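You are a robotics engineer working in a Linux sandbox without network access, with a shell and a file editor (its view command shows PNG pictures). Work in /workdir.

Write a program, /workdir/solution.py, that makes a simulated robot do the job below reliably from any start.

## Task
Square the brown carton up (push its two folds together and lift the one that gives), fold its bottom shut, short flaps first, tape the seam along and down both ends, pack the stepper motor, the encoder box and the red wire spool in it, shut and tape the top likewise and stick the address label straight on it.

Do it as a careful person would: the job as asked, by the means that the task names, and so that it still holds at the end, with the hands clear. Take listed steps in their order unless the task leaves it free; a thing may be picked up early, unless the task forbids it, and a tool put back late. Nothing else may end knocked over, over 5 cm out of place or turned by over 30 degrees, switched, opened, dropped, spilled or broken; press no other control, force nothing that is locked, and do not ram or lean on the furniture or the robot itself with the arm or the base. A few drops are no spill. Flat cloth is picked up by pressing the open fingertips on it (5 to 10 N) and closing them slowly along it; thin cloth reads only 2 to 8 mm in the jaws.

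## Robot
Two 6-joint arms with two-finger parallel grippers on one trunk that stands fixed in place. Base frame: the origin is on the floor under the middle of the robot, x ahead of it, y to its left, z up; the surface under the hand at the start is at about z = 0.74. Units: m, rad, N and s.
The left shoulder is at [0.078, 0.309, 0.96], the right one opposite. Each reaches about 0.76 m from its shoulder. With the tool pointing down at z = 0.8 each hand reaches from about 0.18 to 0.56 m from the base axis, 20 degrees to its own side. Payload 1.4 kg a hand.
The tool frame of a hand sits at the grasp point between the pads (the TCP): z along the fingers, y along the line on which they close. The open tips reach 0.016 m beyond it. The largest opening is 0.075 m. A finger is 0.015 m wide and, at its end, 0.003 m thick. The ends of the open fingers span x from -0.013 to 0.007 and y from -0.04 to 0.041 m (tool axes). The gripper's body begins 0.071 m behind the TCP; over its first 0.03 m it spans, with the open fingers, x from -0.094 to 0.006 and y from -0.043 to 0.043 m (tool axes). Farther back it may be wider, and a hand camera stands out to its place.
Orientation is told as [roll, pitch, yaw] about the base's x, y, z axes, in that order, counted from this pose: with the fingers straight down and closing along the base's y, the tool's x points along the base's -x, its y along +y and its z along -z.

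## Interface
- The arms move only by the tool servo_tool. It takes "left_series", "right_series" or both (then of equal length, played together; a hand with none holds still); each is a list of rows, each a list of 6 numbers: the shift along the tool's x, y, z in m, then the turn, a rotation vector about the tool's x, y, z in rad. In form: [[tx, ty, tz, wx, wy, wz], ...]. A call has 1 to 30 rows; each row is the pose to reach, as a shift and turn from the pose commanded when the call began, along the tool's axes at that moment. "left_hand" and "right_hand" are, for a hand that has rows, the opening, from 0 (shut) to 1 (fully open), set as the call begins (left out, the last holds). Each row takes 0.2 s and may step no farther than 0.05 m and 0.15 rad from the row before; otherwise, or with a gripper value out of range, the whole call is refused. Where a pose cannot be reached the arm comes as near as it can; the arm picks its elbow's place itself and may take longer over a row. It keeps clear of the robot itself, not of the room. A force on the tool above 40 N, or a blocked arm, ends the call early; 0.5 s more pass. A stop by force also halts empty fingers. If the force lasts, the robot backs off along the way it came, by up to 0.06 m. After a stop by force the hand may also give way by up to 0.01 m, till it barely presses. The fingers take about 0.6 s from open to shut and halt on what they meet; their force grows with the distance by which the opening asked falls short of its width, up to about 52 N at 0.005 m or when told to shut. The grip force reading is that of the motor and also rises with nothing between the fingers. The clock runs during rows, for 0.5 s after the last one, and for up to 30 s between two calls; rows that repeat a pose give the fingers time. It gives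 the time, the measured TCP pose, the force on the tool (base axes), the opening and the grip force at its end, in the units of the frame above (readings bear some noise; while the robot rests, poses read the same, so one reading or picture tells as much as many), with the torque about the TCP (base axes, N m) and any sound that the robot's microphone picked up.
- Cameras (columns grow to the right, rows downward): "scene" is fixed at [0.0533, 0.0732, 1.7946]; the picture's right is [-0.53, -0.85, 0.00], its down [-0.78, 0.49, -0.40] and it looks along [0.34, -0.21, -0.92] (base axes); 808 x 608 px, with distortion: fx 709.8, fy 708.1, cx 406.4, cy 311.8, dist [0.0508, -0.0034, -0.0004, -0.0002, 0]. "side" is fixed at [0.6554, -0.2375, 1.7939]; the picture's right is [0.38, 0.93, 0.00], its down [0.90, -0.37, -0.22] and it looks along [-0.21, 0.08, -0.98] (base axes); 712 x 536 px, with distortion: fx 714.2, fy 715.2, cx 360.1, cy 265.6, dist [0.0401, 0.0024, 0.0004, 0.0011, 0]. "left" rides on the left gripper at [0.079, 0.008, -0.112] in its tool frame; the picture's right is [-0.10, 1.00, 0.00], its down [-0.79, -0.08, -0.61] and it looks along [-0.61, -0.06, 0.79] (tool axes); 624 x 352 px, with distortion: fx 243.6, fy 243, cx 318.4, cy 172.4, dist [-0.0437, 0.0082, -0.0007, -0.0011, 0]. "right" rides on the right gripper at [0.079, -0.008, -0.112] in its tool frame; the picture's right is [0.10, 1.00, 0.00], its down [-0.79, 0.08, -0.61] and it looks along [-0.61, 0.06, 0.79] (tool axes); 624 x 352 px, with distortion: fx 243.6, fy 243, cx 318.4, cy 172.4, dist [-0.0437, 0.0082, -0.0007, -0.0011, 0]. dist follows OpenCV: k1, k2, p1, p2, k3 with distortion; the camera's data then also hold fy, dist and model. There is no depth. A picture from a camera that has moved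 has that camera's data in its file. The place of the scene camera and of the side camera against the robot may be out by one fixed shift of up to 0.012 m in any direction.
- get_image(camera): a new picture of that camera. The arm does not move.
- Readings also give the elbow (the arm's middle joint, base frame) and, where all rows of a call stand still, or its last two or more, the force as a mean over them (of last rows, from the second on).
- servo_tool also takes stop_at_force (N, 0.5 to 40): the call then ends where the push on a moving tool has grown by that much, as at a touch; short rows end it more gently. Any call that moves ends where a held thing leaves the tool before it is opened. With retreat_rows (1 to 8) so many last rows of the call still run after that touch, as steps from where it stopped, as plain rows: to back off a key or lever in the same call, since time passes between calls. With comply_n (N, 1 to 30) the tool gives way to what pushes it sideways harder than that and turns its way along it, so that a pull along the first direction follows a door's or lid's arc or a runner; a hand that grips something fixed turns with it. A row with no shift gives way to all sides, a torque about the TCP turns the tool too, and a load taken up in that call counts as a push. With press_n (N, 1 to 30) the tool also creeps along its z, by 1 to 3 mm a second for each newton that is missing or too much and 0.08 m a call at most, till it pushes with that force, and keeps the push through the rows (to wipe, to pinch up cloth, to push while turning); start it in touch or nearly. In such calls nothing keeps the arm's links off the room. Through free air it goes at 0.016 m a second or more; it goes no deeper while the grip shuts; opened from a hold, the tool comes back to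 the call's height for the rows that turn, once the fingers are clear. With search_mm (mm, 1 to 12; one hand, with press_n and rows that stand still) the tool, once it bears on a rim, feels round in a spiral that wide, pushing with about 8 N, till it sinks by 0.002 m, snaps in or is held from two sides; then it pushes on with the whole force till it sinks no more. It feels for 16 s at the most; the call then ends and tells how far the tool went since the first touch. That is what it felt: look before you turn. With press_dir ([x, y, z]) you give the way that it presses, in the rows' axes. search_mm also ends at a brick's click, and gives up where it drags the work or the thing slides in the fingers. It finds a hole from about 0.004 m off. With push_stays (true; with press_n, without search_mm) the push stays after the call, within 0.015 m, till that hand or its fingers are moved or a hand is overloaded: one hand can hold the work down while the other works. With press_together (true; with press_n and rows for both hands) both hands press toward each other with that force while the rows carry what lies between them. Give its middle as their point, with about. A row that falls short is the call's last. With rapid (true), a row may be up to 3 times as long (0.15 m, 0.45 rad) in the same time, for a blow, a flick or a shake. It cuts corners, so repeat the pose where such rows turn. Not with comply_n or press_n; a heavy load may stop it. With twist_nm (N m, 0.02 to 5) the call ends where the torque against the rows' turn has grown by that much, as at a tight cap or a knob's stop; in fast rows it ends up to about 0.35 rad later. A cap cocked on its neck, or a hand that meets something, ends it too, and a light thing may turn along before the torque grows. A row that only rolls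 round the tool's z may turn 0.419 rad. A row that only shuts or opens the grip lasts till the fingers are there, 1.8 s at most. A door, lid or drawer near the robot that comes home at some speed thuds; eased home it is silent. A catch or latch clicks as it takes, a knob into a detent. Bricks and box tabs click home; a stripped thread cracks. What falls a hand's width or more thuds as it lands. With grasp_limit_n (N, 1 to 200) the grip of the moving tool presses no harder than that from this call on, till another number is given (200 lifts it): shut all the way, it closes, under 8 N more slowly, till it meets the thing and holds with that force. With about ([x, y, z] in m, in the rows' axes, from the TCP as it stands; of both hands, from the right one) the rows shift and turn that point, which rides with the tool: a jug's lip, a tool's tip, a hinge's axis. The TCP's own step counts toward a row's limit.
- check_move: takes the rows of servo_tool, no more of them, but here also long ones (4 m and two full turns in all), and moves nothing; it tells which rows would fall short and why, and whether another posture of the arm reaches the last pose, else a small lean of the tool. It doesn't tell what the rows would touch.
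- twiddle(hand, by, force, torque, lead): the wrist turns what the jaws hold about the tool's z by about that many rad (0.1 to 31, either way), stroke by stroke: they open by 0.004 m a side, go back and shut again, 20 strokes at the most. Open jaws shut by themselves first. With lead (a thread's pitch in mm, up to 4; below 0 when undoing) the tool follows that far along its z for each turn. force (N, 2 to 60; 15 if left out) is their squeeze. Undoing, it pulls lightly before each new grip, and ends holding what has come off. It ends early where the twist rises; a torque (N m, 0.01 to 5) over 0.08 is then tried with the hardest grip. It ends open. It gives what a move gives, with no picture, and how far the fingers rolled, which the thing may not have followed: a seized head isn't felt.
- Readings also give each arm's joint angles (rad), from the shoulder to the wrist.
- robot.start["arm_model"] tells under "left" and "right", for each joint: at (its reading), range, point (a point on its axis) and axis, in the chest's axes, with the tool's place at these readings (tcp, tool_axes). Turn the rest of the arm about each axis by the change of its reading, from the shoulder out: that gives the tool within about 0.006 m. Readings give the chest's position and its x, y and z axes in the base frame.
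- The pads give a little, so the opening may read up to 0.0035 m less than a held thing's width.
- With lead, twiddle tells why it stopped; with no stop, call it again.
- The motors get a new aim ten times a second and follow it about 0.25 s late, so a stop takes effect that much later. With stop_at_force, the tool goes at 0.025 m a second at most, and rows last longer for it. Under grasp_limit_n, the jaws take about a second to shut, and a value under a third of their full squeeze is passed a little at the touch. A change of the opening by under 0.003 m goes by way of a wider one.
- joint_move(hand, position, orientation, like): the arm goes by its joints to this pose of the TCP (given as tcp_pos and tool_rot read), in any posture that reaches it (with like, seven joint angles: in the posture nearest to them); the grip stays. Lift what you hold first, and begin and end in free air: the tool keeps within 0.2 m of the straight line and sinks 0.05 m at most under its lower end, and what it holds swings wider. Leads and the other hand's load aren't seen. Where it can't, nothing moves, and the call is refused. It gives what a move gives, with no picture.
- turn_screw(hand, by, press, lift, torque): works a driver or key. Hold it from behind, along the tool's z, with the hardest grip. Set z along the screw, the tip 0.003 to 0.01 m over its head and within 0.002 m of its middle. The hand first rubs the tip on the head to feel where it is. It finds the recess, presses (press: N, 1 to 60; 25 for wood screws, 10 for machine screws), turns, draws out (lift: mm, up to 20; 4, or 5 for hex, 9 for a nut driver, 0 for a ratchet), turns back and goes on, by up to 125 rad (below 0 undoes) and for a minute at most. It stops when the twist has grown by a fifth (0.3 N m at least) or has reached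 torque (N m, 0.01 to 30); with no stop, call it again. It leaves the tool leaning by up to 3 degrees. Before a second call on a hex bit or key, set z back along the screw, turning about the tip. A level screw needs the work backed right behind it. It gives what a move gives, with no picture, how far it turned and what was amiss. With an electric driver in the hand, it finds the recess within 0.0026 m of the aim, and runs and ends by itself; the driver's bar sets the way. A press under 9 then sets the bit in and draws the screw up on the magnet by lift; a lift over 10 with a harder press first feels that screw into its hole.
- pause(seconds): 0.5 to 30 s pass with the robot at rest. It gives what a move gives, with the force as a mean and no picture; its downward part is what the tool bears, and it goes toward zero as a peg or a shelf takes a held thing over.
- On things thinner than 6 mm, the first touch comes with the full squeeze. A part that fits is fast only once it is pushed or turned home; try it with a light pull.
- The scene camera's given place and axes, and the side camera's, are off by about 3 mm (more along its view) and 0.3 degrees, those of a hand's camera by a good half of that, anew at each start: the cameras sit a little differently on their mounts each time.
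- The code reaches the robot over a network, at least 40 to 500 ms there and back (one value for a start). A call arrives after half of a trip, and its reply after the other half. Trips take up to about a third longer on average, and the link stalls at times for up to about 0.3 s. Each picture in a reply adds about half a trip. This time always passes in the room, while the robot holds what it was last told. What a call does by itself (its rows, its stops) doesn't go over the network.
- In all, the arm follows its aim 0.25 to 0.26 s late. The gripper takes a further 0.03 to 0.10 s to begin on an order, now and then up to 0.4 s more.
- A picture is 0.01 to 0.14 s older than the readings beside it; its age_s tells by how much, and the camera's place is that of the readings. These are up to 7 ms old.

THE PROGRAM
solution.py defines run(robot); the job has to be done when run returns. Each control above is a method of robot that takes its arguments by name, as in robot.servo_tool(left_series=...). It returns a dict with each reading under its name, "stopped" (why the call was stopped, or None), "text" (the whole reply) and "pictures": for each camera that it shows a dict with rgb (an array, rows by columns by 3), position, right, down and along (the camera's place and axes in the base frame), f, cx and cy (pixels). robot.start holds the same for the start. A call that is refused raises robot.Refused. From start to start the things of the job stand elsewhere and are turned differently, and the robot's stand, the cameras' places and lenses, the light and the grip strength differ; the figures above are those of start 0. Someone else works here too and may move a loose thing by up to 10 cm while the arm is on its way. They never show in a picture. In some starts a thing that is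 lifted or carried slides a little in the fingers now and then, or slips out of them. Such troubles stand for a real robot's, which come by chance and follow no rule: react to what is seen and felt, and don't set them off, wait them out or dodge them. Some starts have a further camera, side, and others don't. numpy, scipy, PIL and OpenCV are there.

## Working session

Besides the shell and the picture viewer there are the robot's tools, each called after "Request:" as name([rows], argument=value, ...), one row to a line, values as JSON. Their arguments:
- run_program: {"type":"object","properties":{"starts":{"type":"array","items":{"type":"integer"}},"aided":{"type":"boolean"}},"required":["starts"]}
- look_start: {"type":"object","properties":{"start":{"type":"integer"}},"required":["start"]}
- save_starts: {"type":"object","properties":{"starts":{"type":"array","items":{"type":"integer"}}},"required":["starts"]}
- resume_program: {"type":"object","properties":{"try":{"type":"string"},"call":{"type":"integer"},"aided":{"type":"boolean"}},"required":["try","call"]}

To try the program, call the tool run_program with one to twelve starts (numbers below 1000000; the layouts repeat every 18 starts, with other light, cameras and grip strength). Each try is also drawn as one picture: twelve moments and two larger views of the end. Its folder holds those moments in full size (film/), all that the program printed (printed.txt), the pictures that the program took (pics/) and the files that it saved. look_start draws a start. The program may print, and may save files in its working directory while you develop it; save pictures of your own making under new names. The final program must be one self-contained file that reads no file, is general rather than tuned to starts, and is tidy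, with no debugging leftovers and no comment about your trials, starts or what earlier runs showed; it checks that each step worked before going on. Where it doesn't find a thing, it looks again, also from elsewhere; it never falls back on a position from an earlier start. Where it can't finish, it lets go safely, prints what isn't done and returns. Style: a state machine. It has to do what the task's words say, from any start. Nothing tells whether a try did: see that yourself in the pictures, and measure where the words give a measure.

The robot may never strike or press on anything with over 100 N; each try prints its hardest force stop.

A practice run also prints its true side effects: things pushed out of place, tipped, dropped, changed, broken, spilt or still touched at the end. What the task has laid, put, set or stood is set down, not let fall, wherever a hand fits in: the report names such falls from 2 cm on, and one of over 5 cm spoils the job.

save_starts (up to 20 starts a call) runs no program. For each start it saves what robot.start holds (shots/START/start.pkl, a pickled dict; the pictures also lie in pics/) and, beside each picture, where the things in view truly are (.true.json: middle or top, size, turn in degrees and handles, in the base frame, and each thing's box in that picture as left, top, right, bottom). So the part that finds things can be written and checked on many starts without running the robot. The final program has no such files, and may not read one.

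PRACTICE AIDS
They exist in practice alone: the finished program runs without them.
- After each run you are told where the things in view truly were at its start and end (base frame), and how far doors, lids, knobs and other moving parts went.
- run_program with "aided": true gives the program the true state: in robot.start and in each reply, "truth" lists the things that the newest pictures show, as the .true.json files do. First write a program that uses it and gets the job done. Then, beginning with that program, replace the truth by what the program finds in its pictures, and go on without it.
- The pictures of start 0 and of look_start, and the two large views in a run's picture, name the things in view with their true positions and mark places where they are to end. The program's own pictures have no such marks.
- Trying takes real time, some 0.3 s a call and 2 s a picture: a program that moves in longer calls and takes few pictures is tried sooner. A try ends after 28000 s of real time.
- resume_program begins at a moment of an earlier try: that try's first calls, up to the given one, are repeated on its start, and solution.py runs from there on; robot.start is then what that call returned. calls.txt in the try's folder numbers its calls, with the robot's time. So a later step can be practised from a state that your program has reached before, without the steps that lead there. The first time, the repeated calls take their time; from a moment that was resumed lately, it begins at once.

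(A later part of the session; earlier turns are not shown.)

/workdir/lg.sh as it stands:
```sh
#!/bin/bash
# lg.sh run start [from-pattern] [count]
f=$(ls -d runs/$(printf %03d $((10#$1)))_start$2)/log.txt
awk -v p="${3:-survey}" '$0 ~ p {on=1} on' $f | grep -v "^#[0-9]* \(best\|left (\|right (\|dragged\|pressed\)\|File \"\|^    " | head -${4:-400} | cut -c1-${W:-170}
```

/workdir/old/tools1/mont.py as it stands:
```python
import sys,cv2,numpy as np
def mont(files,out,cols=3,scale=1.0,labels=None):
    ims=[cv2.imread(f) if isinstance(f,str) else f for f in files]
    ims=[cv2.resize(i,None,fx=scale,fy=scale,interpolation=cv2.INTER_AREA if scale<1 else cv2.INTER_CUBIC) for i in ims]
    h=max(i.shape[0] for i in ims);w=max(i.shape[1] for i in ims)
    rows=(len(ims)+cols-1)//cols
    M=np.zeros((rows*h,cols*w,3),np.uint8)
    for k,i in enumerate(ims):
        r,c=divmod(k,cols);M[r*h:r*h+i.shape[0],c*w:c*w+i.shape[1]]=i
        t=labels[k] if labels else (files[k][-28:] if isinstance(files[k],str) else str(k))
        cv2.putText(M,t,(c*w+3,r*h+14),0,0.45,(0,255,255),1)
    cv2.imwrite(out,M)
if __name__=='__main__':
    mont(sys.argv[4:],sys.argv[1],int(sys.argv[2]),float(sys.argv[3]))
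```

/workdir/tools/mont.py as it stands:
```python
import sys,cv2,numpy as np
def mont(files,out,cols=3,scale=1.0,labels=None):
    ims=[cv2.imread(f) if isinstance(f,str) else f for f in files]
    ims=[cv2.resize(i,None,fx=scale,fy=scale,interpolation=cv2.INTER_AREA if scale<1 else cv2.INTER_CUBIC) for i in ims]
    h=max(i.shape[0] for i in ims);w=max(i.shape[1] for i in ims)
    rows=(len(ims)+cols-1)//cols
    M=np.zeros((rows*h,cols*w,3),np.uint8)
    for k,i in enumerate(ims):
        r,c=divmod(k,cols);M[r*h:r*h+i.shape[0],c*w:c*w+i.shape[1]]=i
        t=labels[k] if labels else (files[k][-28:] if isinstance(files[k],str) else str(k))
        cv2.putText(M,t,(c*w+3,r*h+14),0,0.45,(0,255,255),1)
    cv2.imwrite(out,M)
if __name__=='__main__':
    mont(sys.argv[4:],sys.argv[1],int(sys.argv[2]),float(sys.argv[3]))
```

```bash
cd /workdir && sed -n '/def stick_label/,$p' src/job.py; cat src/dev.py | cut -c1-220 | head -125
```

```text
    def stick_label(self):
        """Lays the label lengthwise beside the seam; the right fingertips pin it and dab it down."""
        bot, grasp = self.bot, self.bot.holding['left'].grasp
        S = self.carton.lid()
        R = Ry(rad(-17)) @ grasp[:3, :3]
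        spots = [S @ frame([0.025, y, 0]) for y in (-0.04, 0.04)]
        ways = [[spot @ frame([x, 0, z], R) for x, z in ((.03, .07), (.035, .035), (.046, .014))] for spot in spots]
        marks = [self.limb('left', 0).rate(way, self.obstacles(None, [LABEL]))[1].min() for way in ways]
        spot, way = spots[np.argmax(marks)], ways[np.argmax(marks)]
        self.note('lay', describe(way[-1]), *marks)
        self.travel('left', way[0], speed=0.14)
        bot.settle({'left': way[0]})
        self.label_note()
        boxes = self.obstacles() + [self.limb('left').body(bot.arm['left'].solve(way[-1])[0])]
        Rs = orientations(range(0, 151, 15), (20, 35, 50), (0,))
        marks = np.min([self.limb('right', 0).rate(tip_at(apply(spot, [x, 0, 0.003]), Rs), obstacles)[1]
                        for x, obstacles in ((-0.025, boxes), (0.045, boxes[:-1]))], 0)
        R = Rs[np.argmax(np.minimum(marks, 0.7) - 0.3 * Rs[:, 2, 2])]
        self.note('rub', describe(frame(R=R)), marks.max())

        def tips(x, y, z=0.0, force=0.0):
            return bot.arm['right'].loaded(tip_at(apply(spot, [x, y, z + 0.003]), R), -force * EZ)
        self.travel('right', tips(-0.06, 0, 0.05), 0.0)
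        bot.move({'left': [shifted(T, bot.lag('left')) for T in way[1:]]}, 0.04, rest=1)
        self.label_note()
        bot.move({'right': [tips(-0.025, 0, 0.025), tips(-0.025, 0), tips(-0.025, 0, force=6)]}, 0.08, rest=1)
        self.label_note()
        del bot.holding['left']
        bot.grip({'left': 0.012})
        bot.move({'left': [shifted(bot.aim('left'), back * S[:3, 0] + up * EZ) for back, up in ((0.04, 0), (0.07, 0.06))]}, 0.06)
        self.label_note()
        self.park('left')
        bot.move({'right': [tips(-0.025, 0), tips(-0.025, 0, 0.012)]}, 0.1)
        for x in (-0.005, 0.015, 0.035, -0.04):
            bot.move({'right': [tips(x, y, z, force) for y in (0, -0.018, 0.018) for z, force in ((0.012, 0), (0, 0), (0, 5), (0, 0), (0.012, 0))]}, 0.1)
            self.label_note()
        bot.move({'right': tips(-0.04, 0, 0.06)})
        return 'check_label'

    def check_label(self):
        self.examine([self.carton])
        seen, warm, _ = self.top_colours(self.carton.lid(), np.arange(-0.1, 0.1, 0.002), np.arange(-0.074, 0.075, 0.002))
        best = seen.sum((1, 2)).argmax()
        paper = cv2.morphologyEx(np.uint8(np.where(seen[best], warm[best] < 0.25, (seen & (warm < 0.25)).any(0))), cv2.MORPH_OPEN, np.ones((5, 5)))
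        if paper.sum() < 500:
            print('The label is not on the carton.')
            return 'take_label'
        askew = wrap(rad(cv2.minAreaRect(cv2.findNonZero(paper))[2]), math.pi / 2)
        self.note('paper', int(paper.sum()), deg(askew))
        if abs(askew) > rad(10):
            print('Not done: the label sticks %.0f degrees askew.' % abs(deg(askew)))
        return 'tidy'

    def tidy(self):
        """Turns the tape gun back to how it lay, and takes the hands away."""
        self.sight(GUN, ['right'], (0.27, 0.3))
        off = self.places[GUN] - self.gun_home
        if norm(off[:2]) > 0.025 or abs(wrap(off[2])) > rad(14):
            self.shift(GUN, Goals(on_table(*self.gun_home)[None], V(1), self.obstacles(None, [GUN])))
            return 'tidy'
        self.park(*SIDES)

    def best(self, side, tip, Rs, opening=0.0):
        """Of the poses with these tool axes and the fingertips there, the first that suits the arm well."""
        poses = tip_at(tip, np.array(Rs))
        marks = self.limb(side, opening).rate(poses, self.obstacles(None, [FLAT, CARTON]))[1]
        best = np.argmax(np.minimum(marks, 0.6) - 0.02 * np.arange(len(marks)))
        self.note('best', describe(poses[best]), marks[best])
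        return poses[best]


import os, sys, time, pickle, glob, traceback
np.set_printoptions(precision=3, suppress=True, linewidth=220)
FROM = None
try: START = int(os.getcwd().split('start')[-1])
except ValueError: START = -1
say = print
if START >= 0:
    LOG = open('log.txt', 'w', buffering=1)
    def print(*a, **k): say(*a, file=LOG, **k)
class Rec:
    def __init__(self, robot):
        self.r = robot; self.start = robot.start; self.Refused = robot.Refused; self.n = 0; self.truth = {}; self.pics = []; self.saves = []; self.log = {}; self.bot = None
        self.take(robot.start)
    def take(self, r):
        self.fresh = {x['name'].replace('brown carton ', ''): x for x in r.get('truth') or []}
        self.truth.update(self.fresh)
    def __getattr__(self, k):
        f = getattr(self.r, k)
        def g(**kw):
            r = f(**kw); self.n += 1; self.take(r)
            self.log[self.n] = dict(now={a: v for a, v in (self.bot.now if k == 'get_image' else r).items() if a not in ('pictures', 'truth')}, truth=dict(self.truth), fresh=list(self.fresh), flaws={s: o.copy() for s, o 
            if k == 'get_image': self.pics.append((self.n, kw['camera'], getattr(self.bot, 'tag', '')))
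            if r.get('stopped'): print('#%d STOPPED %s' % (self.n, r['stopped'][8:62]))
            for line in r.get('text', '').split('\n'):
                if 'out of reach' in line or 'would meet' in line or ('heard' in line and 'rip' not in line): print('#%d NOTE %s' % (self.n, line[:160]))
            return r
        return g
    def save(self):
        pickle.dump(dict(log=self.log, start=self.start0, pictures=self.pictures, pics=self.pics, saves=self.saves), open('state.pkl', 'wb'))
LAST = ['']
def cs(b):
    s = cs0(b); same = s == LAST[0]; LAST[0] = s
    return '=' if same else s
def cs0(b):
    T = b.robot.fresh; s = ''
    c = T.get('brown carton')
    if c: s += 'C%s y%d t%d ' % (ints(1e3 * V(*c['centre'])), c['yaw'], c['tilt'])
    for n in sorted(T):
        if 'now' in T[n] and (n == 'right wall' or 'wall' not in n) and (abs(T[n]['now']) > 2 or 'wall' in n): s += ''.join(w[0] for w in n.split())[:2] + ':%d ' % T[n]['now']
    return s
def ints(v): return ','.join('%d' % round(x) for x in v)
def show(b, tag='', sides=SIDES, truth=True):
    s = '#%d %s' % (b.robot.n, tag)
    for side in sides:
        if abs(b.pose(side)[1, 3]) < .48 or b.pose(side)[2, 3] < .96: s += ' |%s %s lag %s F %s' % (side[0], ints(1e3 * tip_of(b.pose(side))), ints(b.lag(side) * 1e3), ints(b.now[side + '_force']))
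    print(s + (' |' + cs(b) if truth else ''))
def describe(T):
    z = T[:3, 2]; y = heading(z); t = math.acos(-z[2]); r = rotvec(tilted(y, t).T @ T[:3, :3])[2]
    return '(%d %d %d)' % (deg(y), deg(t), deg(r))
def true_flat(T):
    bw, lw = T['back wall'], T['left wall']; u = unit((np.array(bw['pivot']) - lw['pivot']) * [1, 1, 0]); C = np.array(bw['pivot']) - .19 * u
    return V(C[0], C[1], heading(-u))
def true_box(T):
    """carton frame: x right wall -> left wall, y front -> back, z bottom -> top"""
    f = np.array(T['brown carton']['centre']); B = np.array(T['right wall']['pivot']); z = -unit(T['right wall']['axis'])
    k = np.array(T['back wall']['centre'])
    x = unit(np.array(T['left wall']['pivot']) - T['back wall']['pivot']); x = unit(x - z * (z @ x))
    return frame((f + k) / 2, np.column_stack([x, np.cross(z, x), z]))
def layout(n):
    import json
    T = {}
    for f in glob.glob('/workdir/shots/*/pics/*.true.json'):
        if int(f.split('/')[3]) % 18 == n % 18: T.update({t['name']: t for t in json.load(open(f))['things']})
    return T
X0 = [.22, .17, .22, .22, .32, .32, .27, .27, .37, .22, .27, .17, .27, .32, .22, .32, .27, .22]
GY = [-.561, -.511, -.561, -.511, -.511, -.561, -.561, -.611, -.511, -.511, -.511, -.561, -.661, -.611, -.611, -.611, -.561, -.661]
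def true_pose(t): return on_table(*t['centre'][:2], rad(t['yaw']))
def plain(v): return ('NT', type(v).__name__, *v) if hasattr(v, '_fields') else [plain(x) for x in v] if isinstance(v, list) else v
def unplain(v): return globals()[v[1]](*v[2:]) if isinstance(v, tuple) and v[:1] == ('NT',) else [unplain(x) for x in v] if isinstance(v, list) else v
def harness(robot, cls, main):
    rec = Rec(robot); t0 = time.time(); now = robot.start
    if FROM:
        old = pickle.load(open(glob.glob('/workdir/runs/%03d_start%d/state.pkl' % (FROM[0], START))[0], 'rb'))
        rec.start = dict(old['start'], pictures=old['pictures']); rec.n = FROM[1]; rec.saves = [s for s in old['saves'] if s[0] <= FROM[1]]
        rec.truth = dict(old['log'][FROM[1]]['truth']); rec.take(now)
    rec.start0 = {k: v for k, v in rec.start.items() if k != 'pictures'}; rec.pictures = rec.start['pictures']
    job = cls(rec); rec.bot = b = job.bot
    def mark(tag):
        rec.saves.append((rec.n, tag, pickle.dumps(({k: plain(v) for k, v in job.__dict__.items() if k not in ('bot', 'eyes', 'mark', 'views')}, (b.flaws, {k: tuple(v) for k, v in b.holding.items()}), b.sent, b.now if 'p
        print('== #%d t=%.0f %s' % (rec.n, b.now['t'], tag)); rec.save()
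    job.mark = mark
    if FROM:
        s = [s for s in rec.saves if s[0] == FROM[1]][0]; d, (b.flaws, b.holding), b.sent, b.now, job.eyes.errors, job.eyes.doubt, job.eyes.cast = pickle.loads(s[2]); job.__dict__.update({k: unplain(v) for k, v in d.item
    try: main(job)
    except Exception: print(''.join(l for l in traceback.format_exc().splitlines(True)[-9:] if '^^' not in l and '~~' not in l)); say('FAILED')
    finally: mark('end'); print('real %.0f s, sim %.0f' % (time.time() - t0, b.now['t']))
def true_places(b):
    T = dict(layout(START)); T.update(b.robot.truth); x0, gy = X0[START % 18], GY[START % 18]; pl = lambda n, d=0: V(*T[n]['centre'][:2], rad(T[n]['yaw'] + d))
    o = {GUN: pl('red tape gun') if 'red tape gun' in T else V(x0 + .224, gy, rad(10)), LABEL: pl('address label', -90), **{n: pl(n) for n in ITEMS}}
    try:
        o[FLAT] = true_flat(T); B = true_box(T); x = B[:3, 0] * np.sign(B[1, 0]); o[CARTON] = V(B[0, 3], B[1, 3], heading(x))
    except Exception: pass
    return o
PER = {FLAT: 180, ENCODER: 180, MOTOR: 90, SPOOL: 1, CARTON: 180}
def perr(n, p, t): return '%d,%d,%d' % (*((p[:2] - t[:2]) * 1e3).round(), round(deg(wrap(p[2] - t[2], rad(PER.get(n, 360))))))
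class Dev(Job):
    P = {}; TROUBLES = 5; troubles = 0
    def recover(self): self.troubles += 1; self.note('RECOVER'); Job.recover(self)
    def note(self, *a): show(self.bot, ' '.join('%.3f' % x if isinstance(x, float) else ints(1e3 * x) if isinstance(x, np.ndarray) else str(x) for x in a))
    def trace(self, name, fit):
        t = true_places(self.bot).get(name)
        print('#%d fit %s share %.2f err %s %s%s' % (self.bot.robot.n, name, fit.share, perr(name, fit.numbers, t) if t is not None else '-', np.degrees(fit.numbers[3:]).round().astype(int) if len(fit.numbers) > 3 else '
    def roller_note(self, S, place, point):
        b = self.bot; g = b.robot.fresh.get('red tape gun'); G = b.pose('right') @ inv(b.holding['right'].grasp)
        print('#%d roll aim %s lean %d at %s F %s%s %s|%s' % (b.robot.n, ints(1e3 * V(*point[:2])), point[2], ints(1e3 * place), ints(S[:3, :3].T @ b.now['right_force']),
              ' err %s' % ints(1e3 * S[:3, :3].T @ (g['centre'] - apply(G, [0, 0, .029]))) if g else '', ' '.join(w for w in ('rip', 'snap') if any(w in l for l in b.now['text'].split('\n') if l.startswith('heard'))), cs
    def label_note(self):
        t = self.bot.robot.fresh.get('address label'); self.note('label', {k: v for k, v in t.items() if k not in ('box', 'name', 'size')} if t else '')
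    def drive(self, state, until=None, most=60):
        state = state or self.state
        for _ in range(most):
            self.state = state; self.mark(state)
            if state == until or state is None: return
            self.bot.tag = state; state = self.step(state)
            if self.troubles > self.TROUBLES: print('TOO MUCH TROUBLE'); return
            if self.state == 'survey' and self.places:
                T = true_places(self.bot); print(' '.join('%s:%s' % (n[:3], perr(n, p, T[n])) for n, p in self.places.items() if n in T))
```

```bash
cd /workdir && W=200 ./lg.sh 49 2 "fold_short" 22; echo; W=200 ./lg.sh 49 4 "check_seam" 16; echo;  W=200 ./lg.sh 49 6 "square_up" 48
```

```text
== #111 t=229 fold_short
#115 short |l 431,-92,878 lag -6,19,-16 F 1,-4,2 |r 443,-230,873 lag -6,-13,-11 F 1,2,3 |C354,-162,866 y-85 t90 lb:131 rb:140 rw:88 
#120 fit carton share 0.77 err 4,-2,0 [-1 70  1 70  0]C352,-161,866 y-85 t90 lb:69 rb:74 rw:88 
== #120 t=255 fold_long
#120 pins (-77 61 0)0.85 (86 62 15)0.26 (86 62 89)0.29 0.949 |l 359,-23,1010 lag 1,0,2 F 1,0,0 |r 347,-313,1042 lag -1,0,0 F -2,-2,-3 |=
fold_long: a pose is out of reach
#121 RECOVER |l 461,-21,944 lag 0,2,-4 F 1,0,2 |r 346,-312,1041 lag 0,0,1 F 0,-1,2 |=
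== #124 t=268 fold_long
#128 fit carton share 0.81 err 4,-2,0 [-1 70  0 70  0]=
#128 pins (-77 61 0)0.86 (86 62 14)0.24 (86 62 89)0.27 0.955 |l 345,14,1025 lag -1,-1,-1 F -2,0,-1 |r 363,-268,1028 lag 0,-1,-1 F 3,0,2 |=
fold_long: a pose is out of reach
#128 RECOVER |l 345,14,1025 lag -1,-1,-1 F -2,0,-1 |r 363,-268,1028 lag 0,-1,-1 F 3,0,2 |=
== #131 t=286 fold_long
#135 fit carton share 0.82 err 4,-2,0 [-1 70  0 70  0]=
#135 pins (-77 62 0)0.86 (86 61 14)0.24 (86 61 89)0.27 0.954 |l 344,14,1023 lag 0,-2,1 F 0,0,0 |r 363,-269,1026 lag 0,0,2 F -4,-2,-4 |=
fold_long: a pose is out of reach
#135 RECOVER |l 344,14,1023 lag 0,-2,1 F 0,0,0 |r 363,-269,1026 lag 0,0,2 F -4,-2,-4 |=
== #138 t=303 fold_long
#142 fit carton share 0.84 err 4,-2,0 [-1 70  0 70  0]=
#142 pins (-77 62 0)0.86 (86 61 14)0.24 (86 62 89)0.27 0.954 |l 343,14,1024 lag 1,-2,0 F -1,2,-2 |r 363,-270,1028 lag 0,1,0 F 4,-1,3 |=
fold_long: a pose is out of reach
#142 RECOVER |l 343,14,1024 lag 1,-2,0 F -1,2,-2 |r 363,-270,1028 lag 0,1,0 F 4,-1,3 |=

== #216 t=445 check_seam
#220 fit carton share 0.80 err 2,1,0 [-3 89 52 90 52]=
== #220 t=450 turn
#220 carry (-36 65 16) 0.70 (95 69 -107) -1.19 |l 355,-15,998 lag -1,0,1 F 2,0,0 |r 374,-303,1003 lag -2,1,2 F 2,-4,-1 |=
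turn: the hands have no room to take the carton
#220 RECOVER |l 355,-15,998 lag -1,0,1 F 2,0,0 |r 374,-303,1003 lag -2,1,2 F 2,-4,-1 |=
== #223 t=461 turn
#227 fit carton share 0.91 err 3,-2,0 [-3 90 90 90 89]=
#227 carry (-36 65 16) 0.70 (95 69 -127) -1.25 |l 373,20,1025 lag -1,0,0 F -2,1,-1 |r 393,-261,1026 lag -1,1,1 F -3,-1,-2 |=
turn: the hands have no room to take the carton
#227 RECOVER |l 373,20,1025 lag -1,0,0 F -2,1,-1 |r 393,-261,1026 lag -1,1,1 F -3,-1,-2 |=
== #230 t=478 turn
#234 fit carton share 0.89 err 3,-2,0 [-2 89 90 91 91]=
#234 carry (-36 65 16) 0.70 (95 69 -127) -1.25 |l 373,19,1025 lag 0,-1,-1 F -2,1,-1 |r 394,-263,1027 lag -1,0,0 F 4,1,3 |=
turn: the hands have no room to take the carton
#234 RECOVER |l 373,19,1025 lag 0,-1,-1 F -2,1,-1 |r 394,-263,1027 lag -1,0,0 F 4,1,3 |=

== #50 t=115 square_up
#54 fit carton share 0.86 err 5,-2,0 [-64   0   0   0   0]=
#61 bear 3,0,3 |l 427,-31,739 lag -2,1,-10 F -4,3,6 |r 436,-222,897 lag -11,4,-12 F 2,-1,5 |C427,-140,743 y-89 t0 rw:91 
#63 bear 3,-2,3 |l 427,-29,739 lag 0,-1,0 F -1,0,0 |r 434,-190,890 lag -22,-7,-31 F 1,-2,11 |C426,-140,742 y-88 t0 lb:12 rw:105 
#66 STOPPED in row 7 (right hand): the force on the tool passed it
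#67 bear -4,11,-3 |l 423,100,906 lag 1,0,2 F 0,-1,-1 |r 427,-188,845 lag -17,-27,-29 F -1,4,10 |C419,-181,742 y-88 t0 rw:135 
#68 free |l 423,100,906 lag 1,0,2 F 0,-1,-1 |r 431,-254,948 lag 2,1,6 F -6,2,-3 |C417,-187,742 y-88 t0 rw:86 
== #68 t=158 square_up
#74 fit carton share 0.84 err 6,-1,0 [-4  0  0  0  0]C417,-187,742 y-88 t0 rw:85 
== #74 t=167 stand_up
#74 carry (-88 75 40) 1.00 (71 60 64) 1.00 |l 362,-15,976 lag -2,-1,0 F -1,1,-1 |r 344,-252,978 lag -2,-2,0 F 4,0,1 |=
#78 squeezed |l 388,-83,822 lag -1,-13,14 F -2,6,-1 |r 396,-310,834 lag -5,15,9 F -1,-6,-1 |C418,-186,742 y-88 t0 rw:85 
#79 carried 1,1,-1 |l 420,-42,924 lag 0,-9,7 F -1,7,2 |r 441,-270,924 lag -4,12,4 F 6,-9,-2 |C336,-155,905 y-85 t99 rw:85 
#80 released |l 425,-9,887 lag -1,2,3 F 7,-3,-3 |r 442,-299,892 lag 1,-3,-2 F -5,5,1 |C339,-150,866 y-84 t90 rw:82 
== #80 t=189 stand_up
#84 fit carton share 0.86 err 7,-4,0 [-7  0 -4  0  1]=
== #84 t=195 fold_short
#84 carry (-94 77 -90) 0.92 (74 72 -167) 0.99 |l 357,-1,988 lag -1,-2,3 F 2,0,0 |r 347,-286,1006 lag 1,0,2 F 2,-5,0 |=
#88 squeezed |l 408,-43,868 lag 0,-9,0 F 5,4,-3 |r 446,-268,864 lag -3,10,-1 F 0,-3,0 |C342,-167,867 y-85 t90 rw:96 
#89 carried 1,0,0 |l 418,-43,868 lag 1,-7,0 F -3,3,-1 |r 441,-267,863 lag -6,8,0 F 2,-4,-1 |C346,-175,867 y-89 t90 rw:106 
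#90 released |l 420,-10,862 lag 1,3,3 F 1,-1,0 |r 442,-300,867 lag -1,-2,-2 F -1,4,1 |C344,-165,866 y-88 t90 rw:97 
== #90 t=212 fold_short
#94 fit carton share 0.89 err 7,-4,0 [ 6 -5 -4  1  2]=
#94 carry (-92 75 -115) 1.00 (72 72 -167) 1.00 |l 373,-14,1012 lag -2,0,0 F 0,0,0 |r 344,-285,1007 lag 2,0,0 F 3,-6,0 |=
#98 squeezed |l 434,-41,868 lag -2,-10,0 F -4,5,1 |r 422,-267,863 lag -1,7,0 F -3,0,1 |C344,-135,866 y-87 t90 rw:76 
#99 carried 2,0,-1 |l 436,-43,869 lag -2,-8,-1 F -2,4,0 |r 420,-268,864 lag -4,8,0 F 4,-3,-2 |C346,-125,867 y-88 t90 rw:68 
#100 released |l 443,-8,863 lag 0,0,2 F 3,-2,-2 |r 423,-302,866 lag -1,0,-2 F -2,4,2 |C348,-125,866 y-89 t90 rw:68 
== #100 t=236 fold_short
#104 fit carton share 0.86 err 6,-7,-1 [-20  -4  -5   0   1]=
#104 carry (-97 77 -130) 0.81 (71 72 -167) 0.97 |l 372,-13,1011 lag -1,-2,0 F 1,0,0 |r 348,-284,1006 lag -1,-1,2 F 2,-5,-1 |=
#108 squeezed |l 415,-45,868 lag 0,-8,-1 F -4,5,-2 |r 443,-269,863 lag -3,8,0 F 1,-5,0 |C343,-163,866 y-91 t90 rw:99 
#109 carried 1,1,1 |l 415,-44,867 lag 0,-5,0 F -6,3,3 |r 442,-268,863 lag -3,10,0 F 1,-5,-2 |C343,-164,866 y-91 t90 rw:99 
#110 released |l 416,-8,863 lag 0,1,3 F 0,0,-1 |r 446,-299,869 lag 0,-2,-3 F -2,7,3 |C343,-160,866 y-90 t90 rw:98 
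== #110 t=258 fold_short
#114 fit carton share 0.88 err 8,-4,0 [ 7 -5 -4  1  0]=
#114 carry (-94 75 -115) 0.96 (71 72 -167) 0.99 |l 374,-14,1009 lag -2,0,2 F 1,0,0 |r 346,-285,1007 lag 0,0,1 F 3,-3,0 |=
#118 squeezed |l 441,-39,867 lag -4,-10,0 F 0,4,1 |r 421,-267,864 lag -3,8,1 F -3,3,2 |C344,-132,867 y-90 t90 rw:78 
#119 carried 1,-2,-1 |l 440,-40,867 lag -6,-11,0 F 1,6,0 |r 418,-266,865 lag -2,6,-1 F -1,-1,0 |C345,-124,867 y-90 t90 rw:71 
#120 released |l 442,-10,862 lag 0,1,3 F 2,-3,-2 |r 420,-303,868 lag 0,-1,-3 F -3,6,3 |C344,-126,866 y-89 t90 rw:70 
== #120 t=281 fold_short
#124 fit carton share 0.73 err 7,-9,-2 [-13  -8  -4  -2   0]=
#124 carry (-98 77 -130) 0.78 (71 72 -167) 0.96 |l 370,-13,1011 lag 0,-2,1 F 0,0,0 |r 347,-285,1008 lag 0,0,-1 F 2,-6,0 |=
#128 squeezed |l 420,-45,867 lag -3,-9,-1 F -6,7,3 |r 437,-272,863 lag -4,8,0 F 0,-7,-2 |C342,-161,867 y-91 t90 rw:96 
#129 carried 0,1,0 |l 420,-43,868 lag -3,-7,-1 F 1,3,0 |r 440,-268,863 lag -3,10,0 F 2,-8,-4 |C344,-162,867 y-90 t90 rw:98 
#130 released |l 418,-9,862 lag 0,2,3 F 2,-1,-2 |r 443,-302,867 lag -1,0,-2 F 4,-1,-3 |C343,-161,866 y-90 t90 rw:97 
== #130 t=303 fold_short
#134 fit carton share 0.88 err 9,-4,0 [ 7 -7 -5  1  0]=
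#134 carry (-93 75 -115) 0.97 (71 72 -167) 1.00 |l 373,-13,1011 lag 0,0,-1 F 1,0,-1 |r 345,-287,1009 lag 1,1,-1 F 2,-6,0 |=
```

```bash
cd /workdir && W=170 ./lg.sh 49 0 "t=.* pack" 42; echo; W=170 ./lg.sh 49 1 "t=.* pack" 66 | grep -v "fit carton"
```

```text
== #261 t=532 pack
#264 fit stepper motor share 0.47 err -9,9,0 
#264 take right stepper motor (73 48 0) (81 48 0) 0.667 |r 245,166,831 lag 2,1,-1 F -1,-3,3 |C519,-157,787 y-89 t90 bb:90 fb:90 lb:89 lt:-36 rb:89 
#270 gripped 0.042 -1,1,1 |r 255,210,760 lag 1,-1,-3 F -1,-2,1 |C519,-157,787 y-89 t90 bb:90 fb:90 lb:89 lt:-36 
#272 STOPPED in row 7 (right hand): the held thing left the tool; t
pack: a move ended early: stopped in row 7 (right hand): the held thing left the tool; the commanded pose is now the measured one
#272 RECOVER |r 305,155,943 lag 0,0,0 F -4,-6,-2 |C519,-157,787 y-89 t90 bb:90 fb:90 lb:89 lt:-36 rb:89 
== #277 t=561 pack
#281 fit carton share 0.83 err -7,3,0 [  3 -40   3 -41   2]C519,-157,787 y-89 t90 bb:90 lb:89 lt:-36 rb:89 rt:-39 rw:87 
#284 fit stepper motor share 0.96 err 148,-45,21 
#286 fit stepper motor share 0.48 err 149,-48,24 
#286 take right stepper motor (64 48 0) (81 48 0) 0.624 |r 381,132,845 lag 3,0,-1 F 0,-1,1 |C519,-157,787 y-89 t90 bb:90 fb:90 lb:89 lt:-36 rb:89 
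#292 gripped 0.048 1,2,2 |r 433,167,761 lag -1,-1,-4 F 0,0,0 |=
#297 put 0.048 2,0,-1 |r 433,-67,767 lag 1,2,0 F 0,0,1 |C519,-157,787 y-89 t90 bb:90 fb:90 lb:89 lt:-36 rb:89 rw:87 
== #299 t=607 pack
#302 fit encoder box share 0.25 err -74,271,-33 
#304 fit encoder box share 0.26 err -145,310,55 
#306 fit encoder box share 0.41 err -155,301,59 
#308 fit encoder box share 0.25 err -159,300,61 
#310 fit encoder box share 0.33 err -160,300,57 
#312 fit encoder box share 0.34 err -177,329,51 
#314 fit encoder box share 0.29 err -150,312,54 
pack: the encoder box is not to be seen
#314 RECOVER |l 301,246,862 lag 0,0,-1 F -1,-1,2 |C519,-157,787 y-89 t90 bb:90 lb:89 lt:-36 rt:-39 
== #317 t=643 pack
#321 fit carton share 0.86 err -6,5,0 [  2 -40   3 -41   2]C519,-157,787 y-89 t90 bb:90 lb:89 lt:-36 rb:89 rt:-39 rw:87 
#324 fit encoder box share 0.38 err -148,305,57 
#326 fit encoder box share 0.29 err -154,324,-36 
#328 fit encoder box share 0.36 err -156,328,-31 
#330 fit encoder box share 0.31 err -150,305,55 
pack: the encoder box is not to be seen
#330 RECOVER |r 353,124,876 lag -1,-1,-1 F 1,3,0 |C519,-157,787 y-89 t90 bb:90 fb:90 lb:89 lt:-36 rb:89 
== #333 t=676 pack
#337 fit carton share 0.89 err -6,4,0 [  2 -39   3 -41   1]C519,-157,787 y-89 t90 bb:90 lb:89 lt:-36 rb:89 rt:-39 rw:87 
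#340 fit encoder box share 0.30 err -219,162,5 
#342 fit encoder box share 0.33 err -184,309,-36 
#344 fit encoder box share 0.33 err -156,328,-30 
#346 fit encoder box share 0.36 err -149,305,56 
pack: the encoder box is not to be seen
#346 RECOVER |r 353,125,877 lag -1,-2,-2 F -2,-4,0 |C519,-157,787 y-89 t90 bb:90 fb:90 lb:89 lt:-36 rb:89 
== #349 t=709 pack
#353 fit carton share 0.87 err -7,4,0 [  3 -39   3 -41   2]C519,-157,787 y-89 t90 bb:90 lb:89 lt:-36 rb:89 rt:-39 rw:87 

== #237 t=540 pack
#240 fit stepper motor share 0.51 err -5,18,-1 
#240 take right stepper motor (107 40 0) (91 40 0) 0.256 |r 314,199,838 lag -2,-1,-5 F 1,1,2 |C465,-160,787 y-89 t90 bb:90 fb:90 lb:89 lt:-40 rb:89 
#246 gripped 0.000 -1,19,26 |r 294,265,785 lag -2,-17,-27 F 0,1,4 |C465,-160,787 y-89 t90 bb:90 fb:90 lb:89 lt:-40 
pack: the stepper motor was not gripped
#248 RECOVER |r 301,268,842 lag -2,0,6 F 0,-2,-1 |=
== #251 t=574 pack
#255 stage () 0.775 0.804 |l 309,2,965 lag -4,1,-4 F 0,0,0 |r 308,-274,950 lag 0,1,-1 F 2,0,1 |=
#258 fit stepper motor share 0.60 err -6,7,-1 
#258 take left stepper motor (-78 19 0) (-105 19 0) 0.724 |l 307,213,833 lag 1,2,0 F -3,2,0 |C465,-160,787 y-89 t90 lb:89 lt:-40 rb:89 rt:-42 rw:89 
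#264 gripped 0.000 23,-10,23 |l 326,208,778 lag -22,8,-23 F -5,3,26 |C465,-160,787 y-89 t90 bb:90 lb:89 lt:-40 rt:-42 rw:89 
pack: the stepper motor was not gripped
#266 RECOVER |l 318,202,835 lag -1,1,1 F -2,0,0 |C465,-160,787 y-89 t90 lb:89 lt:-40 rb:89 rt:-42 rw:89 
== #269 t=612 pack
#276 fit stepper motor share 0.47 err -128,19,20 
#278 fit stepper motor share 0.60 err -125,14,-29 
#278 take right stepper motor (82 48 0) (81 48 0) 0.651 |r 246,219,850 lag -2,0,1 F 4,11,0 |C465,-160,787 y-89 t90 bb:90 fb:90 lb:89 lt:-40 
#284 gripped 0.051 0,1,3 |r 240,260,763 lag 0,-2,-4 F -1,-1,1 |=
#289 put 0.051 4,1,-2 |r 390,-67,767 lag -2,-1,-2 F -1,-1,1 |C465,-160,787 y-89 t90 bb:90 fb:90 lb:89 lt:-40 rb:89 rw:89 
== #291 t=662 pack
#294 fit encoder box share 0.79 err -5,6,0 
#296 fit encoder box share 0.77 err -5,7,1 
#296 take left encoder box (-52 36 0) (-78 36 0) 0.743 |l 373,181,822 lag -1,-1,0 F -3,2,-1 |C465,-160,787 y-89 t90 lb:89 lt:-40 rt:-42 rw:89 
#302 gripped 0.048 1,-1,-1 |l 402,182,761 lag -1,1,0 F -2,0,1 |C465,-160,787 y-89 t90 bb:90 fb:90 lb:89 lt:-40 rt:-42 rw:89 
#307 put 0.048 0,-3,6 |l 378,-236,773 lag -1,-1,-5 F -4,7,0 |C465,-160,787 y-89 t90 bb:90 fb:90 lb:89 rb:89 rt:-42 rw:89 
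== #309 t=702 pack
#312 fit red wire spool share 0.38 err -5,341,0 
#314 fit red wire spool share 0.00 err -151,300,0 
#316 fit red wire spool share 0.08 err -47,353,0 
pack: the red wire spool is not to be seen
#316 RECOVER |r 235,144,844 lag -3,-2,3 F 5,7,-2 |C465,-160,787 y-89 t90 bb:90 fb:90 lb:89 lt:-40 rb:89 
== #319 t=732 pack
#326 fit red wire spool share 0.10 err -203,155,0 
#328 fit red wire spool share 0.04 err -204,178,0 
#330 fit red wire spool share 0.45 err -12,329,0 
#332 fit red wire spool share 0.55 err -15,327,0 
#332 take right red wire spool (82 36 0) (-48 36 0) -0.234 |r 336,207,847 lag -1,2,-3 F -1,-3,0 |C465,-160,787 y-89 t90 bb:90 fb:90 lb:89 lt:-40 rb:89 
pack: the red wire spool is no longer where the hand can take it
#332 RECOVER |r 336,207,847 lag -1,2,-3 F -1,-3,0 |=
== #335 t=773 pack
#339 stage () 0.649 0.614 |l 308,3,964 lag -2,1,-3 F 0,0,1 |r 307,-273,949 lag 2,1,-1 F -3,0,-2 |=
#342 fit red wire spool share 0.31 err -19,324,0 
#344 fit red wire spool share 0.45 err -23,324,0 
#344 take left red wire spool (0 0 -9) (0 0 -50) 0.742 |l 353,229,856 lag 0,-1,1 F 7,-2,0 |C465,-160,787 y-89 t90 lb:89 lt:-40 rb:89 rt:-42 rw:89 
#350 gripped 0.045 4,-1,-1 |l 362,238,751 lag -3,1,-1 F 0,0,1 |=
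#355 put 0.045 2,-1,2 |l 252,44,753 lag 0,-4,-2 F 1,-2,3 |C465,-160,787 y-89 t90 bb:90 fb:90 lb:89 lt:-40 rb:89 rt:-42 
== #357 t=818 pack
#360 fit red wire spool share 0.33 err -129,126,0 
#362 fit red wire spool share 0.43 err -127,126,0 
#362 take right red wire spool (80 11 0) (91 11 0) 0.649 |r 243,29,852 lag 2,-1,3 F 3,8,0 |C465,-160,787 y-89 t90 bb:90 fb:90 lb:89 lt:-40 rb:89 rw:89 
#368 gripped 0.044 0,3,-2 |r 255,47,750 lag -1,-3,-1 F 0,-1,0 |C465,-160,787 y-89 t90 bb:90 fb:90 lb:89 lt:-40 rb:89 
#373 put 0.043 3,3,0 |r 377,-138,757 lag 3,0,3 F 0,0,0 |C465,-160,787 y-89 t90 bb:90 fb:90 lb:89 lt:-40 rb:89 rw:89 
== #375 t=860 pack
== #375 t=860 fold_short
#379 short |l 396,-106,820 lag -11,15,-23 F -1,1,3 |r 397,-216,810 lag -9,-14,-13 F -2,2,5 |C465,-160,787 y-89 t90 bb:90 fb:90 lb:89 lt:105 rb:89 rt:116 rw:89 
== #384 t=882 fold_long
#384 pins (-80 62 0)0.74 (83 62 14)0.37 (83 62 89)0.62 0.967 |l 312,-31,943 lag 0,-2,-1 F 0,1,0 |r 322,-287,940 lag 0,1,3 F 2,-2,-2 |=
#387 pinned |l 412,-70,822 lag -37,37,-64 F -2,-1,10 |r 323,-240,836 lag -20,-10,-23 F 2,0,9 |C465,-160,787 y-89 t90 fb:90 lb:89 lt:118 rb:89 rt:112 rw:89 
#391 claw |l 413,-71,823 lag -37,38,-65 F 0,-2,10 |r 363,-234,841 lag 15,-22,-37 F -7,8,10 |C465,-160,787 y-89 t90 bt:68 fb:90 lb:89 lt:118 rb:89 rt:103 rw:89 
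#393 left on |l 361,-138,862 lag -17,23,-38 F -2,3,7 |r 363,-234,841 lag 15,-22,-37 F -6,4,10 |C465,-160,787 y-89 t90 bb:90 bt:69 lb:89 lt:88 rb:89 rt:103 rw:89 
#395 out |l 360,-138,861 lag -16,23,-37 F 0,0,5 |r 383,-313,902 lag 1,-2,-3 F -4,3,0 |C465,-160,787 y-89 t90 bb:90 bt:70 fb:90 lb:89 lt:88 rt:88 rw:89 
```

```bash
cd /workdir && cat src/find.py; cat tools/pics.py
```

```text
def like_card(view):
    return np.clip(view.warm / 0.45, -0.5, 2.2) - 3 * np.clip(2 * view.red - view.warm - 0.15, 0, 0.3)


def like_brown(view):
    return np.clip(1.6 - abs(view.warm - 0.52) / 0.15, 0, 1) * (view.red < 0.42)


def like_table(view):
    return np.clip(view.warm / 0.13, 0, 1) * np.clip(1 - view.shade / 0.8, 0, 1) * (view.warm < 0.3) + like_brown(view)


def like_red(view):
    return np.clip((2 * view.red - view.warm - 0.15) / 0.3, 0, 1)


def like_blue(view):
    return np.clip((-view.warm - 0.3) / 0.3, 0, 1)


def like_dark(view):
    return np.clip((view.shade - 0.3) / 0.4, 0, 1) * (view.warm < 0.05)


def like_thing(view):
    """Whatever is colder, redder or much darker than the table."""
    return np.clip(np.maximum(np.maximum((0.12 - view.warm) / 0.12, like_red(view)), (view.shade - 0.6) / 0.4), 0, 1)


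def like_paper(view):
    return np.clip(0.6 - 1.2 * view.shade, -0.3, 1) - np.clip(view.warm / 0.25, 0, 0.6)


def like_print(view):
    """Paper with brown pictures on it."""
    return np.clip((0.12 - view.warm) / 0.1, 0, 1) * (view.warm > -0.06) * (view.shade < 0.5) + like_brown(view)


CELL = 0.005
MAP = np.dstack(np.meshgrid(np.arange(0.1, 0.95, CELL), np.arange(-0.85, 0.42, CELL), indexing='ij'))


def overhead(views, likeness, height):
    """A map of the table from above: the mean likeness of what the views show at this height over it."""
    points = np.dstack([MAP, np.full(MAP.shape[:2], TABLE + height)])
    total, weight = 0, 0.03
    for view in views:
        uv, depth = view.project(points)
        ray = view.pose[:3, 3] - points
        w = (depth > 0.05) * (sample(view.hidden, uv) == 0) * ray[..., 2] ** 2 / (ray ** 2).sum(-1)
        total, weight = total + w * sample(likeness(view).astype(np.float32), uv), weight + w
    return (total / weight).astype(np.float32)


def search(views, patches, yaws, allowed=True):
    """The x, y and yaw at which the patches (likeness, height, x, y, half length, half width, rim) stand out best, and how well."""
    maps = [overhead(views, *patch[:2]) for patch in patches]
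    reach = int(max(math.hypot(abs(x) + a + rim, abs(y) + b + rim) for _, _, x, y, a, b, rim in patches) / CELL) + 1
    grid = CELL * np.dstack(np.mgrid[-reach:reach + 1, -reach:reach + 1])
    best = None
    for yaw in np.radians(yaws):
        score = 0
        for image, (_, _, x, y, a, b, rim) in zip(maps, patches):
            out = (abs(grid @ Rz(yaw)[:2, :2] - [x, y]) - [a, b]).max(-1)
            inner, ring = np.clip(0.5 - out / CELL, 0, 1), (out > 0) & (out < rim)
            score = score + cv2.filter2D(image, -1, inner / inner.sum() - ring / max(ring.sum(), 1), borderType=cv2.BORDER_CONSTANT)
        score = np.where(allowed, score / len(patches), -1)
        cell = np.unravel_index(score.argmax(), score.shape)
        if best is None or score[cell] > best[1]:
            best = V(*MAP[cell], yaw), float(score[cell])
    return best


def table_edges(views, middle):
    """The x of the table's front edge and the y of its left edge, given a place on it."""
    top = overhead(views, like_table, 0)
    xs, ys = MAP[:, 0, 0], MAP[0, :, 1]

    def end(steps, strip):
        """The first of these steps at which the table has fallen off."""
        profile = np.minimum(np.percentile(strip, 75, axis=1), 0.8)
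        fall = np.convolve(np.pad(profile, 4, 'edge'), [-1] * 4 + [0] + [1] * 4, 'valid') / 4
        first = np.argmax(fall > min(0.25, 0.9 * fall.max()))
        return float(steps[first + fall[first:first + 7].argmax()])
    near, beyond = xs < middle[0], ys > middle[1] + 0.2
    front = end(xs[near][::-1], top[near][::-1, abs(ys - middle[1]) < 0.4])
    return front, end(ys[beyond], top[(xs > front) & (xs < front + 0.6)].T[beyond])


# The carton: half its inner length and width, the height of its walls, its flaps and its board.
LONG, SHORT, WALL, FLAP, BOARD = 0.11, 0.08, 0.091, 0.08, 0.0035
TUBE = WALL / 2 + FLAP
ITEMS = 'stepper motor', 'encoder box', 'red wire spool'
MOTOR, ENCODER, SPOOL = ITEMS
GUN, LABEL, LEAFLET, FLAT, CARTON = 'tape gun', 'label feeder', 'leaflet', 'flat carton', 'carton'


def part(x, y, z, *half, lean=0.0):
    return frame([x, y, z], Ry(lean)), V(*half)


# Each thing in its own frame on the table: its boxes, the patches by which it is found, its yaws and the least score of a find.
Kind = namedtuple('Kind', 'parts patches yaws least')
KINDS = {
    FLAT: Kind([part(-.08, 0, .0107, .11, TUBE, .0018), part(.08, 0, .0018, .11, TUBE, .0018),
                part(.11, 0, .008, .08, TUBE, .0018, lean=.035), part(-.11, 0, .0045, .08, TUBE, .0018, lean=.035)],
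               [(like_brown, .008, 0, 0, .19, TUBE, .03)], range(0, 180, 3), .45),
    GUN: Kind([part(.036, .009, .029, .05, .05, .029), part(-.088, -.017, .029, .066, .011, .016), part(.115, -.035, .029, .04, .028, .029)],
              [(like_red, .055, .036, .009, .03, .03, .02), (like_red, .04, -.088, -.017, .066, .011, .015)], range(-180, 180, 4), .3),
    LABEL: Kind([part(-.037, 0, .037, .06, .059, .037), part(0, 0, .075, .0475, .031, .001)],
                [(like_paper, .075, 0, 0, .0475, .031, .02), (like_dark, .075, -.073, 0, .022, .058, 0), (like_dark, .04, -.037, 0, .058, .058, .04)],
                range(90, 271, 5), .25),
    LEAFLET: Kind([part(.135, 0, .11, .04, .21, .163, lean=.63)],
                  [(like_print, 0, .03, 0, .03, .21, .025), (like_brown, .05, .04, 0, .03, .19, .02)], range(-30, 31, 3), .08),
    ENCODER: Kind([part(0, 0, .0225, .0375, .024, .0225)],
                  [(like_blue, .035, 0, 0, .0375, .024, .02), (like_thing, .045, 0, 0, .0375, .024, .015)], range(0, 180, 10), .15),
    SPOOL: Kind([part(0, 0, .019, .024, .024, .019)],
                [(like_red, .018, 0, 0, .03, .03, 0)] * 3 + [(like_thing, .035, 0, 0, .022, .022, .02)], [0, 45], .07),
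    MOTOR: Kind([part(0, 0, .02, .021, .021, .02), part(0, 0, .05, .003, .003, .01)],
                [(like_thing, .038, 0, 0, .021, .021, .02), (like_thing, .008, 0, 0, .021, .021, .02)], range(0, 90, 15), .15),
}


def boxes_of(name, place):
    return [box(on_table(*place) @ T, *half) for T, half in KINDS[name].parts]


def outline_of(name, place):
    """The convex parts whose outline the cameras are to find, and the likeness by which they do."""
    T = on_table(*place)
    if name == GUN:
        return [drum(T @ frame([.036, .009, .053]), .037, .002), solids(boxes_of(name, place))[1]]
    if name == SPOOL:
        return [drum(T @ frame([0, 0, .019]), .026, .019)]
    if name == MOTOR:
        return [np.concatenate([solid(T @ frame([0, 0, .02]), *half, .02) for half in ((.021, .017), (.017, .021))])]
    return solids(boxes_of(name, place))[name == LABEL:]


LIKENESS = {FLAT: like_card, GUN: like_red, LABEL: like_paper, ENCODER: like_thing, SPOOL: like_thing, MOTOR: like_thing}


def model_of(name, place, spread=0.012):
    return Model(lambda p: outline_of(name, p), LIKENESS[name], place, [spread, spread, 0.3 if name in ITEMS else 0.08])


def clear_of(name, place, margin):
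    """The cells of the map that lie this far from a thing."""
    return distances(np.dstack([MAP, np.full(MAP.shape[:2], TABLE + 0.02)]), [(T, half + EZ) for T, half in boxes_of(name, place)]) > margin


def refine(eyes, name, views, place, reaches=(10, 8, 6, 4, 3)):
    """The best fit of the thing's outline near a place, whose yaw may be unsure."""
    turns = {ENCODER: (0, 45, 90, 135), MOTOR: (0, 30, 60)}.get(name, (0,))
    return max((eyes.fit(views, [model_of(name, place + [0, 0, rad(turn)])], reaches) for turn in turns), key=lambda fit: fit.share)


def stays_left(views, place):
    """The flat carton's place, turned so that its x points to the fold that stays down: the slits lie nearer to that one."""
    def slits(x):
        points = apply(on_table(*place, .012), [(x + d, s * y, 0) for d in np.linspace(-.012, .012, 25) for y in (.07, .09, .11) for s in (-1, 1)])
        lines = [np.where(sample(v.hidden, uv) == 0, sample(v.shade, uv), np.nan) for v in views for uv in [v.project(points)[0].reshape(25, 6, 2)]]
        return np.nansum([np.ptp(line, axis=0) for line in lines])
    return place + [0, 0, math.pi * (slits(-.03) > slits(.03))]


def take_stock(eyes, views):
    """The places of all things that the views show, and the table's front and left edges; the cameras are calibrated on the way."""
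    def find(name, allowed):
        place, score = search(views, KINDS[name].patches, KINDS[name].yaws, allowed)
        if score < KINDS[name].least:
            raise Trouble('the %s is not to be seen' % name)
        return place
    fit = eyes.fit(views, [model_of(FLAT, find(FLAT, True), 0.02)], (30, 24, 16, 10, 6, 4))
    places = {FLAT: stays_left(views, fit.numbers)}
    eyes.balance(views, apply(on_table(*places[FLAT], .01), [(x, y, 0) for x in np.linspace(-.15, .15, 9) for y in np.linspace(-.1, .1, 7)]))
    front, left = table_edges(views, places[FLAT])
    X, Y = MAP[..., 0] - places[FLAT][0], MAP[..., 1] - places[FLAT][1]
    free = (MAP[..., 0] > front + 0.01) & (MAP[..., 1] < left - 0.015) & clear_of(FLAT, places[FLAT], 0.012)
    for name in (GUN, LABEL, LEAFLET, ENCODER, SPOOL, MOTOR):
        places[name] = find(name, free & ((abs(X - 0.27) < 0.15) & (abs(Y) < 0.25) if name == LEAFLET else True))
        if name in ITEMS:
            places[name] = refine(eyes, name, views, places[name]).numbers
        free &= clear_of(name, places[name], 0.06 if name == GUN else -0.01 if name == LABEL else 0.012)
        if name == GUN:
            free &= (MAP[..., 1] > places[name][1]) & (MAP[..., 0] < front + 0.6)
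        if name == LEAFLET:
            free &= (MAP - places[name][:2]) @ level(places[name][2])[:2] < 0.03
    names = [name for name in places if name != LEAFLET]
    fit = eyes.fit(views, [model_of(name, places[name]) for name in names], (14, 10, 8, 6, 4, 3))
    eyes.learn(fit._replace(slack={}))
    places.update(zip(names, fit.numbers.reshape(-1, 3)))
    return places, max(front + 0.008, 0.17), left - 0.005
import pickle,glob,sys,subprocess
# pics.py RUN START cols scale state[:i,j] ...
r='runs/%s_start%s'%(sys.argv[1],sys.argv[2]); s=pickle.load(open(r+'/state.pkl','rb')); f=sorted(glob.glob(r+'/pics/*.png'),key=lambda p:int(p.split('/')[-1].split('_')[0]))
f=[x for x in f if not x.split('/')[-1].startswith('000')]
out=[]
for a in sys.argv[5:]:
    st,_,idx=a.partition(':'); l=[f[i] for i,p in enumerate(s['pics']) if p[2]==st and i<len(f)]
    print(st,len(l)); out+=[l[int(i)] for i in idx.split(',')] if idx else l
subprocess.run(['python3','tools/mont.py','v/a.png',sys.argv[3],sys.argv[4]]+out)
```

```bash
cd /workdir && python3 tools/pics.py 049 0 3 0.9 pack:0,3,4,5,6,7 && cp v/a.png v/b.png && python3 tools/pics.py 049 1 3 0.9 pack:0,3,6,7,8,9
```

```text
pack 35
pack 25
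```

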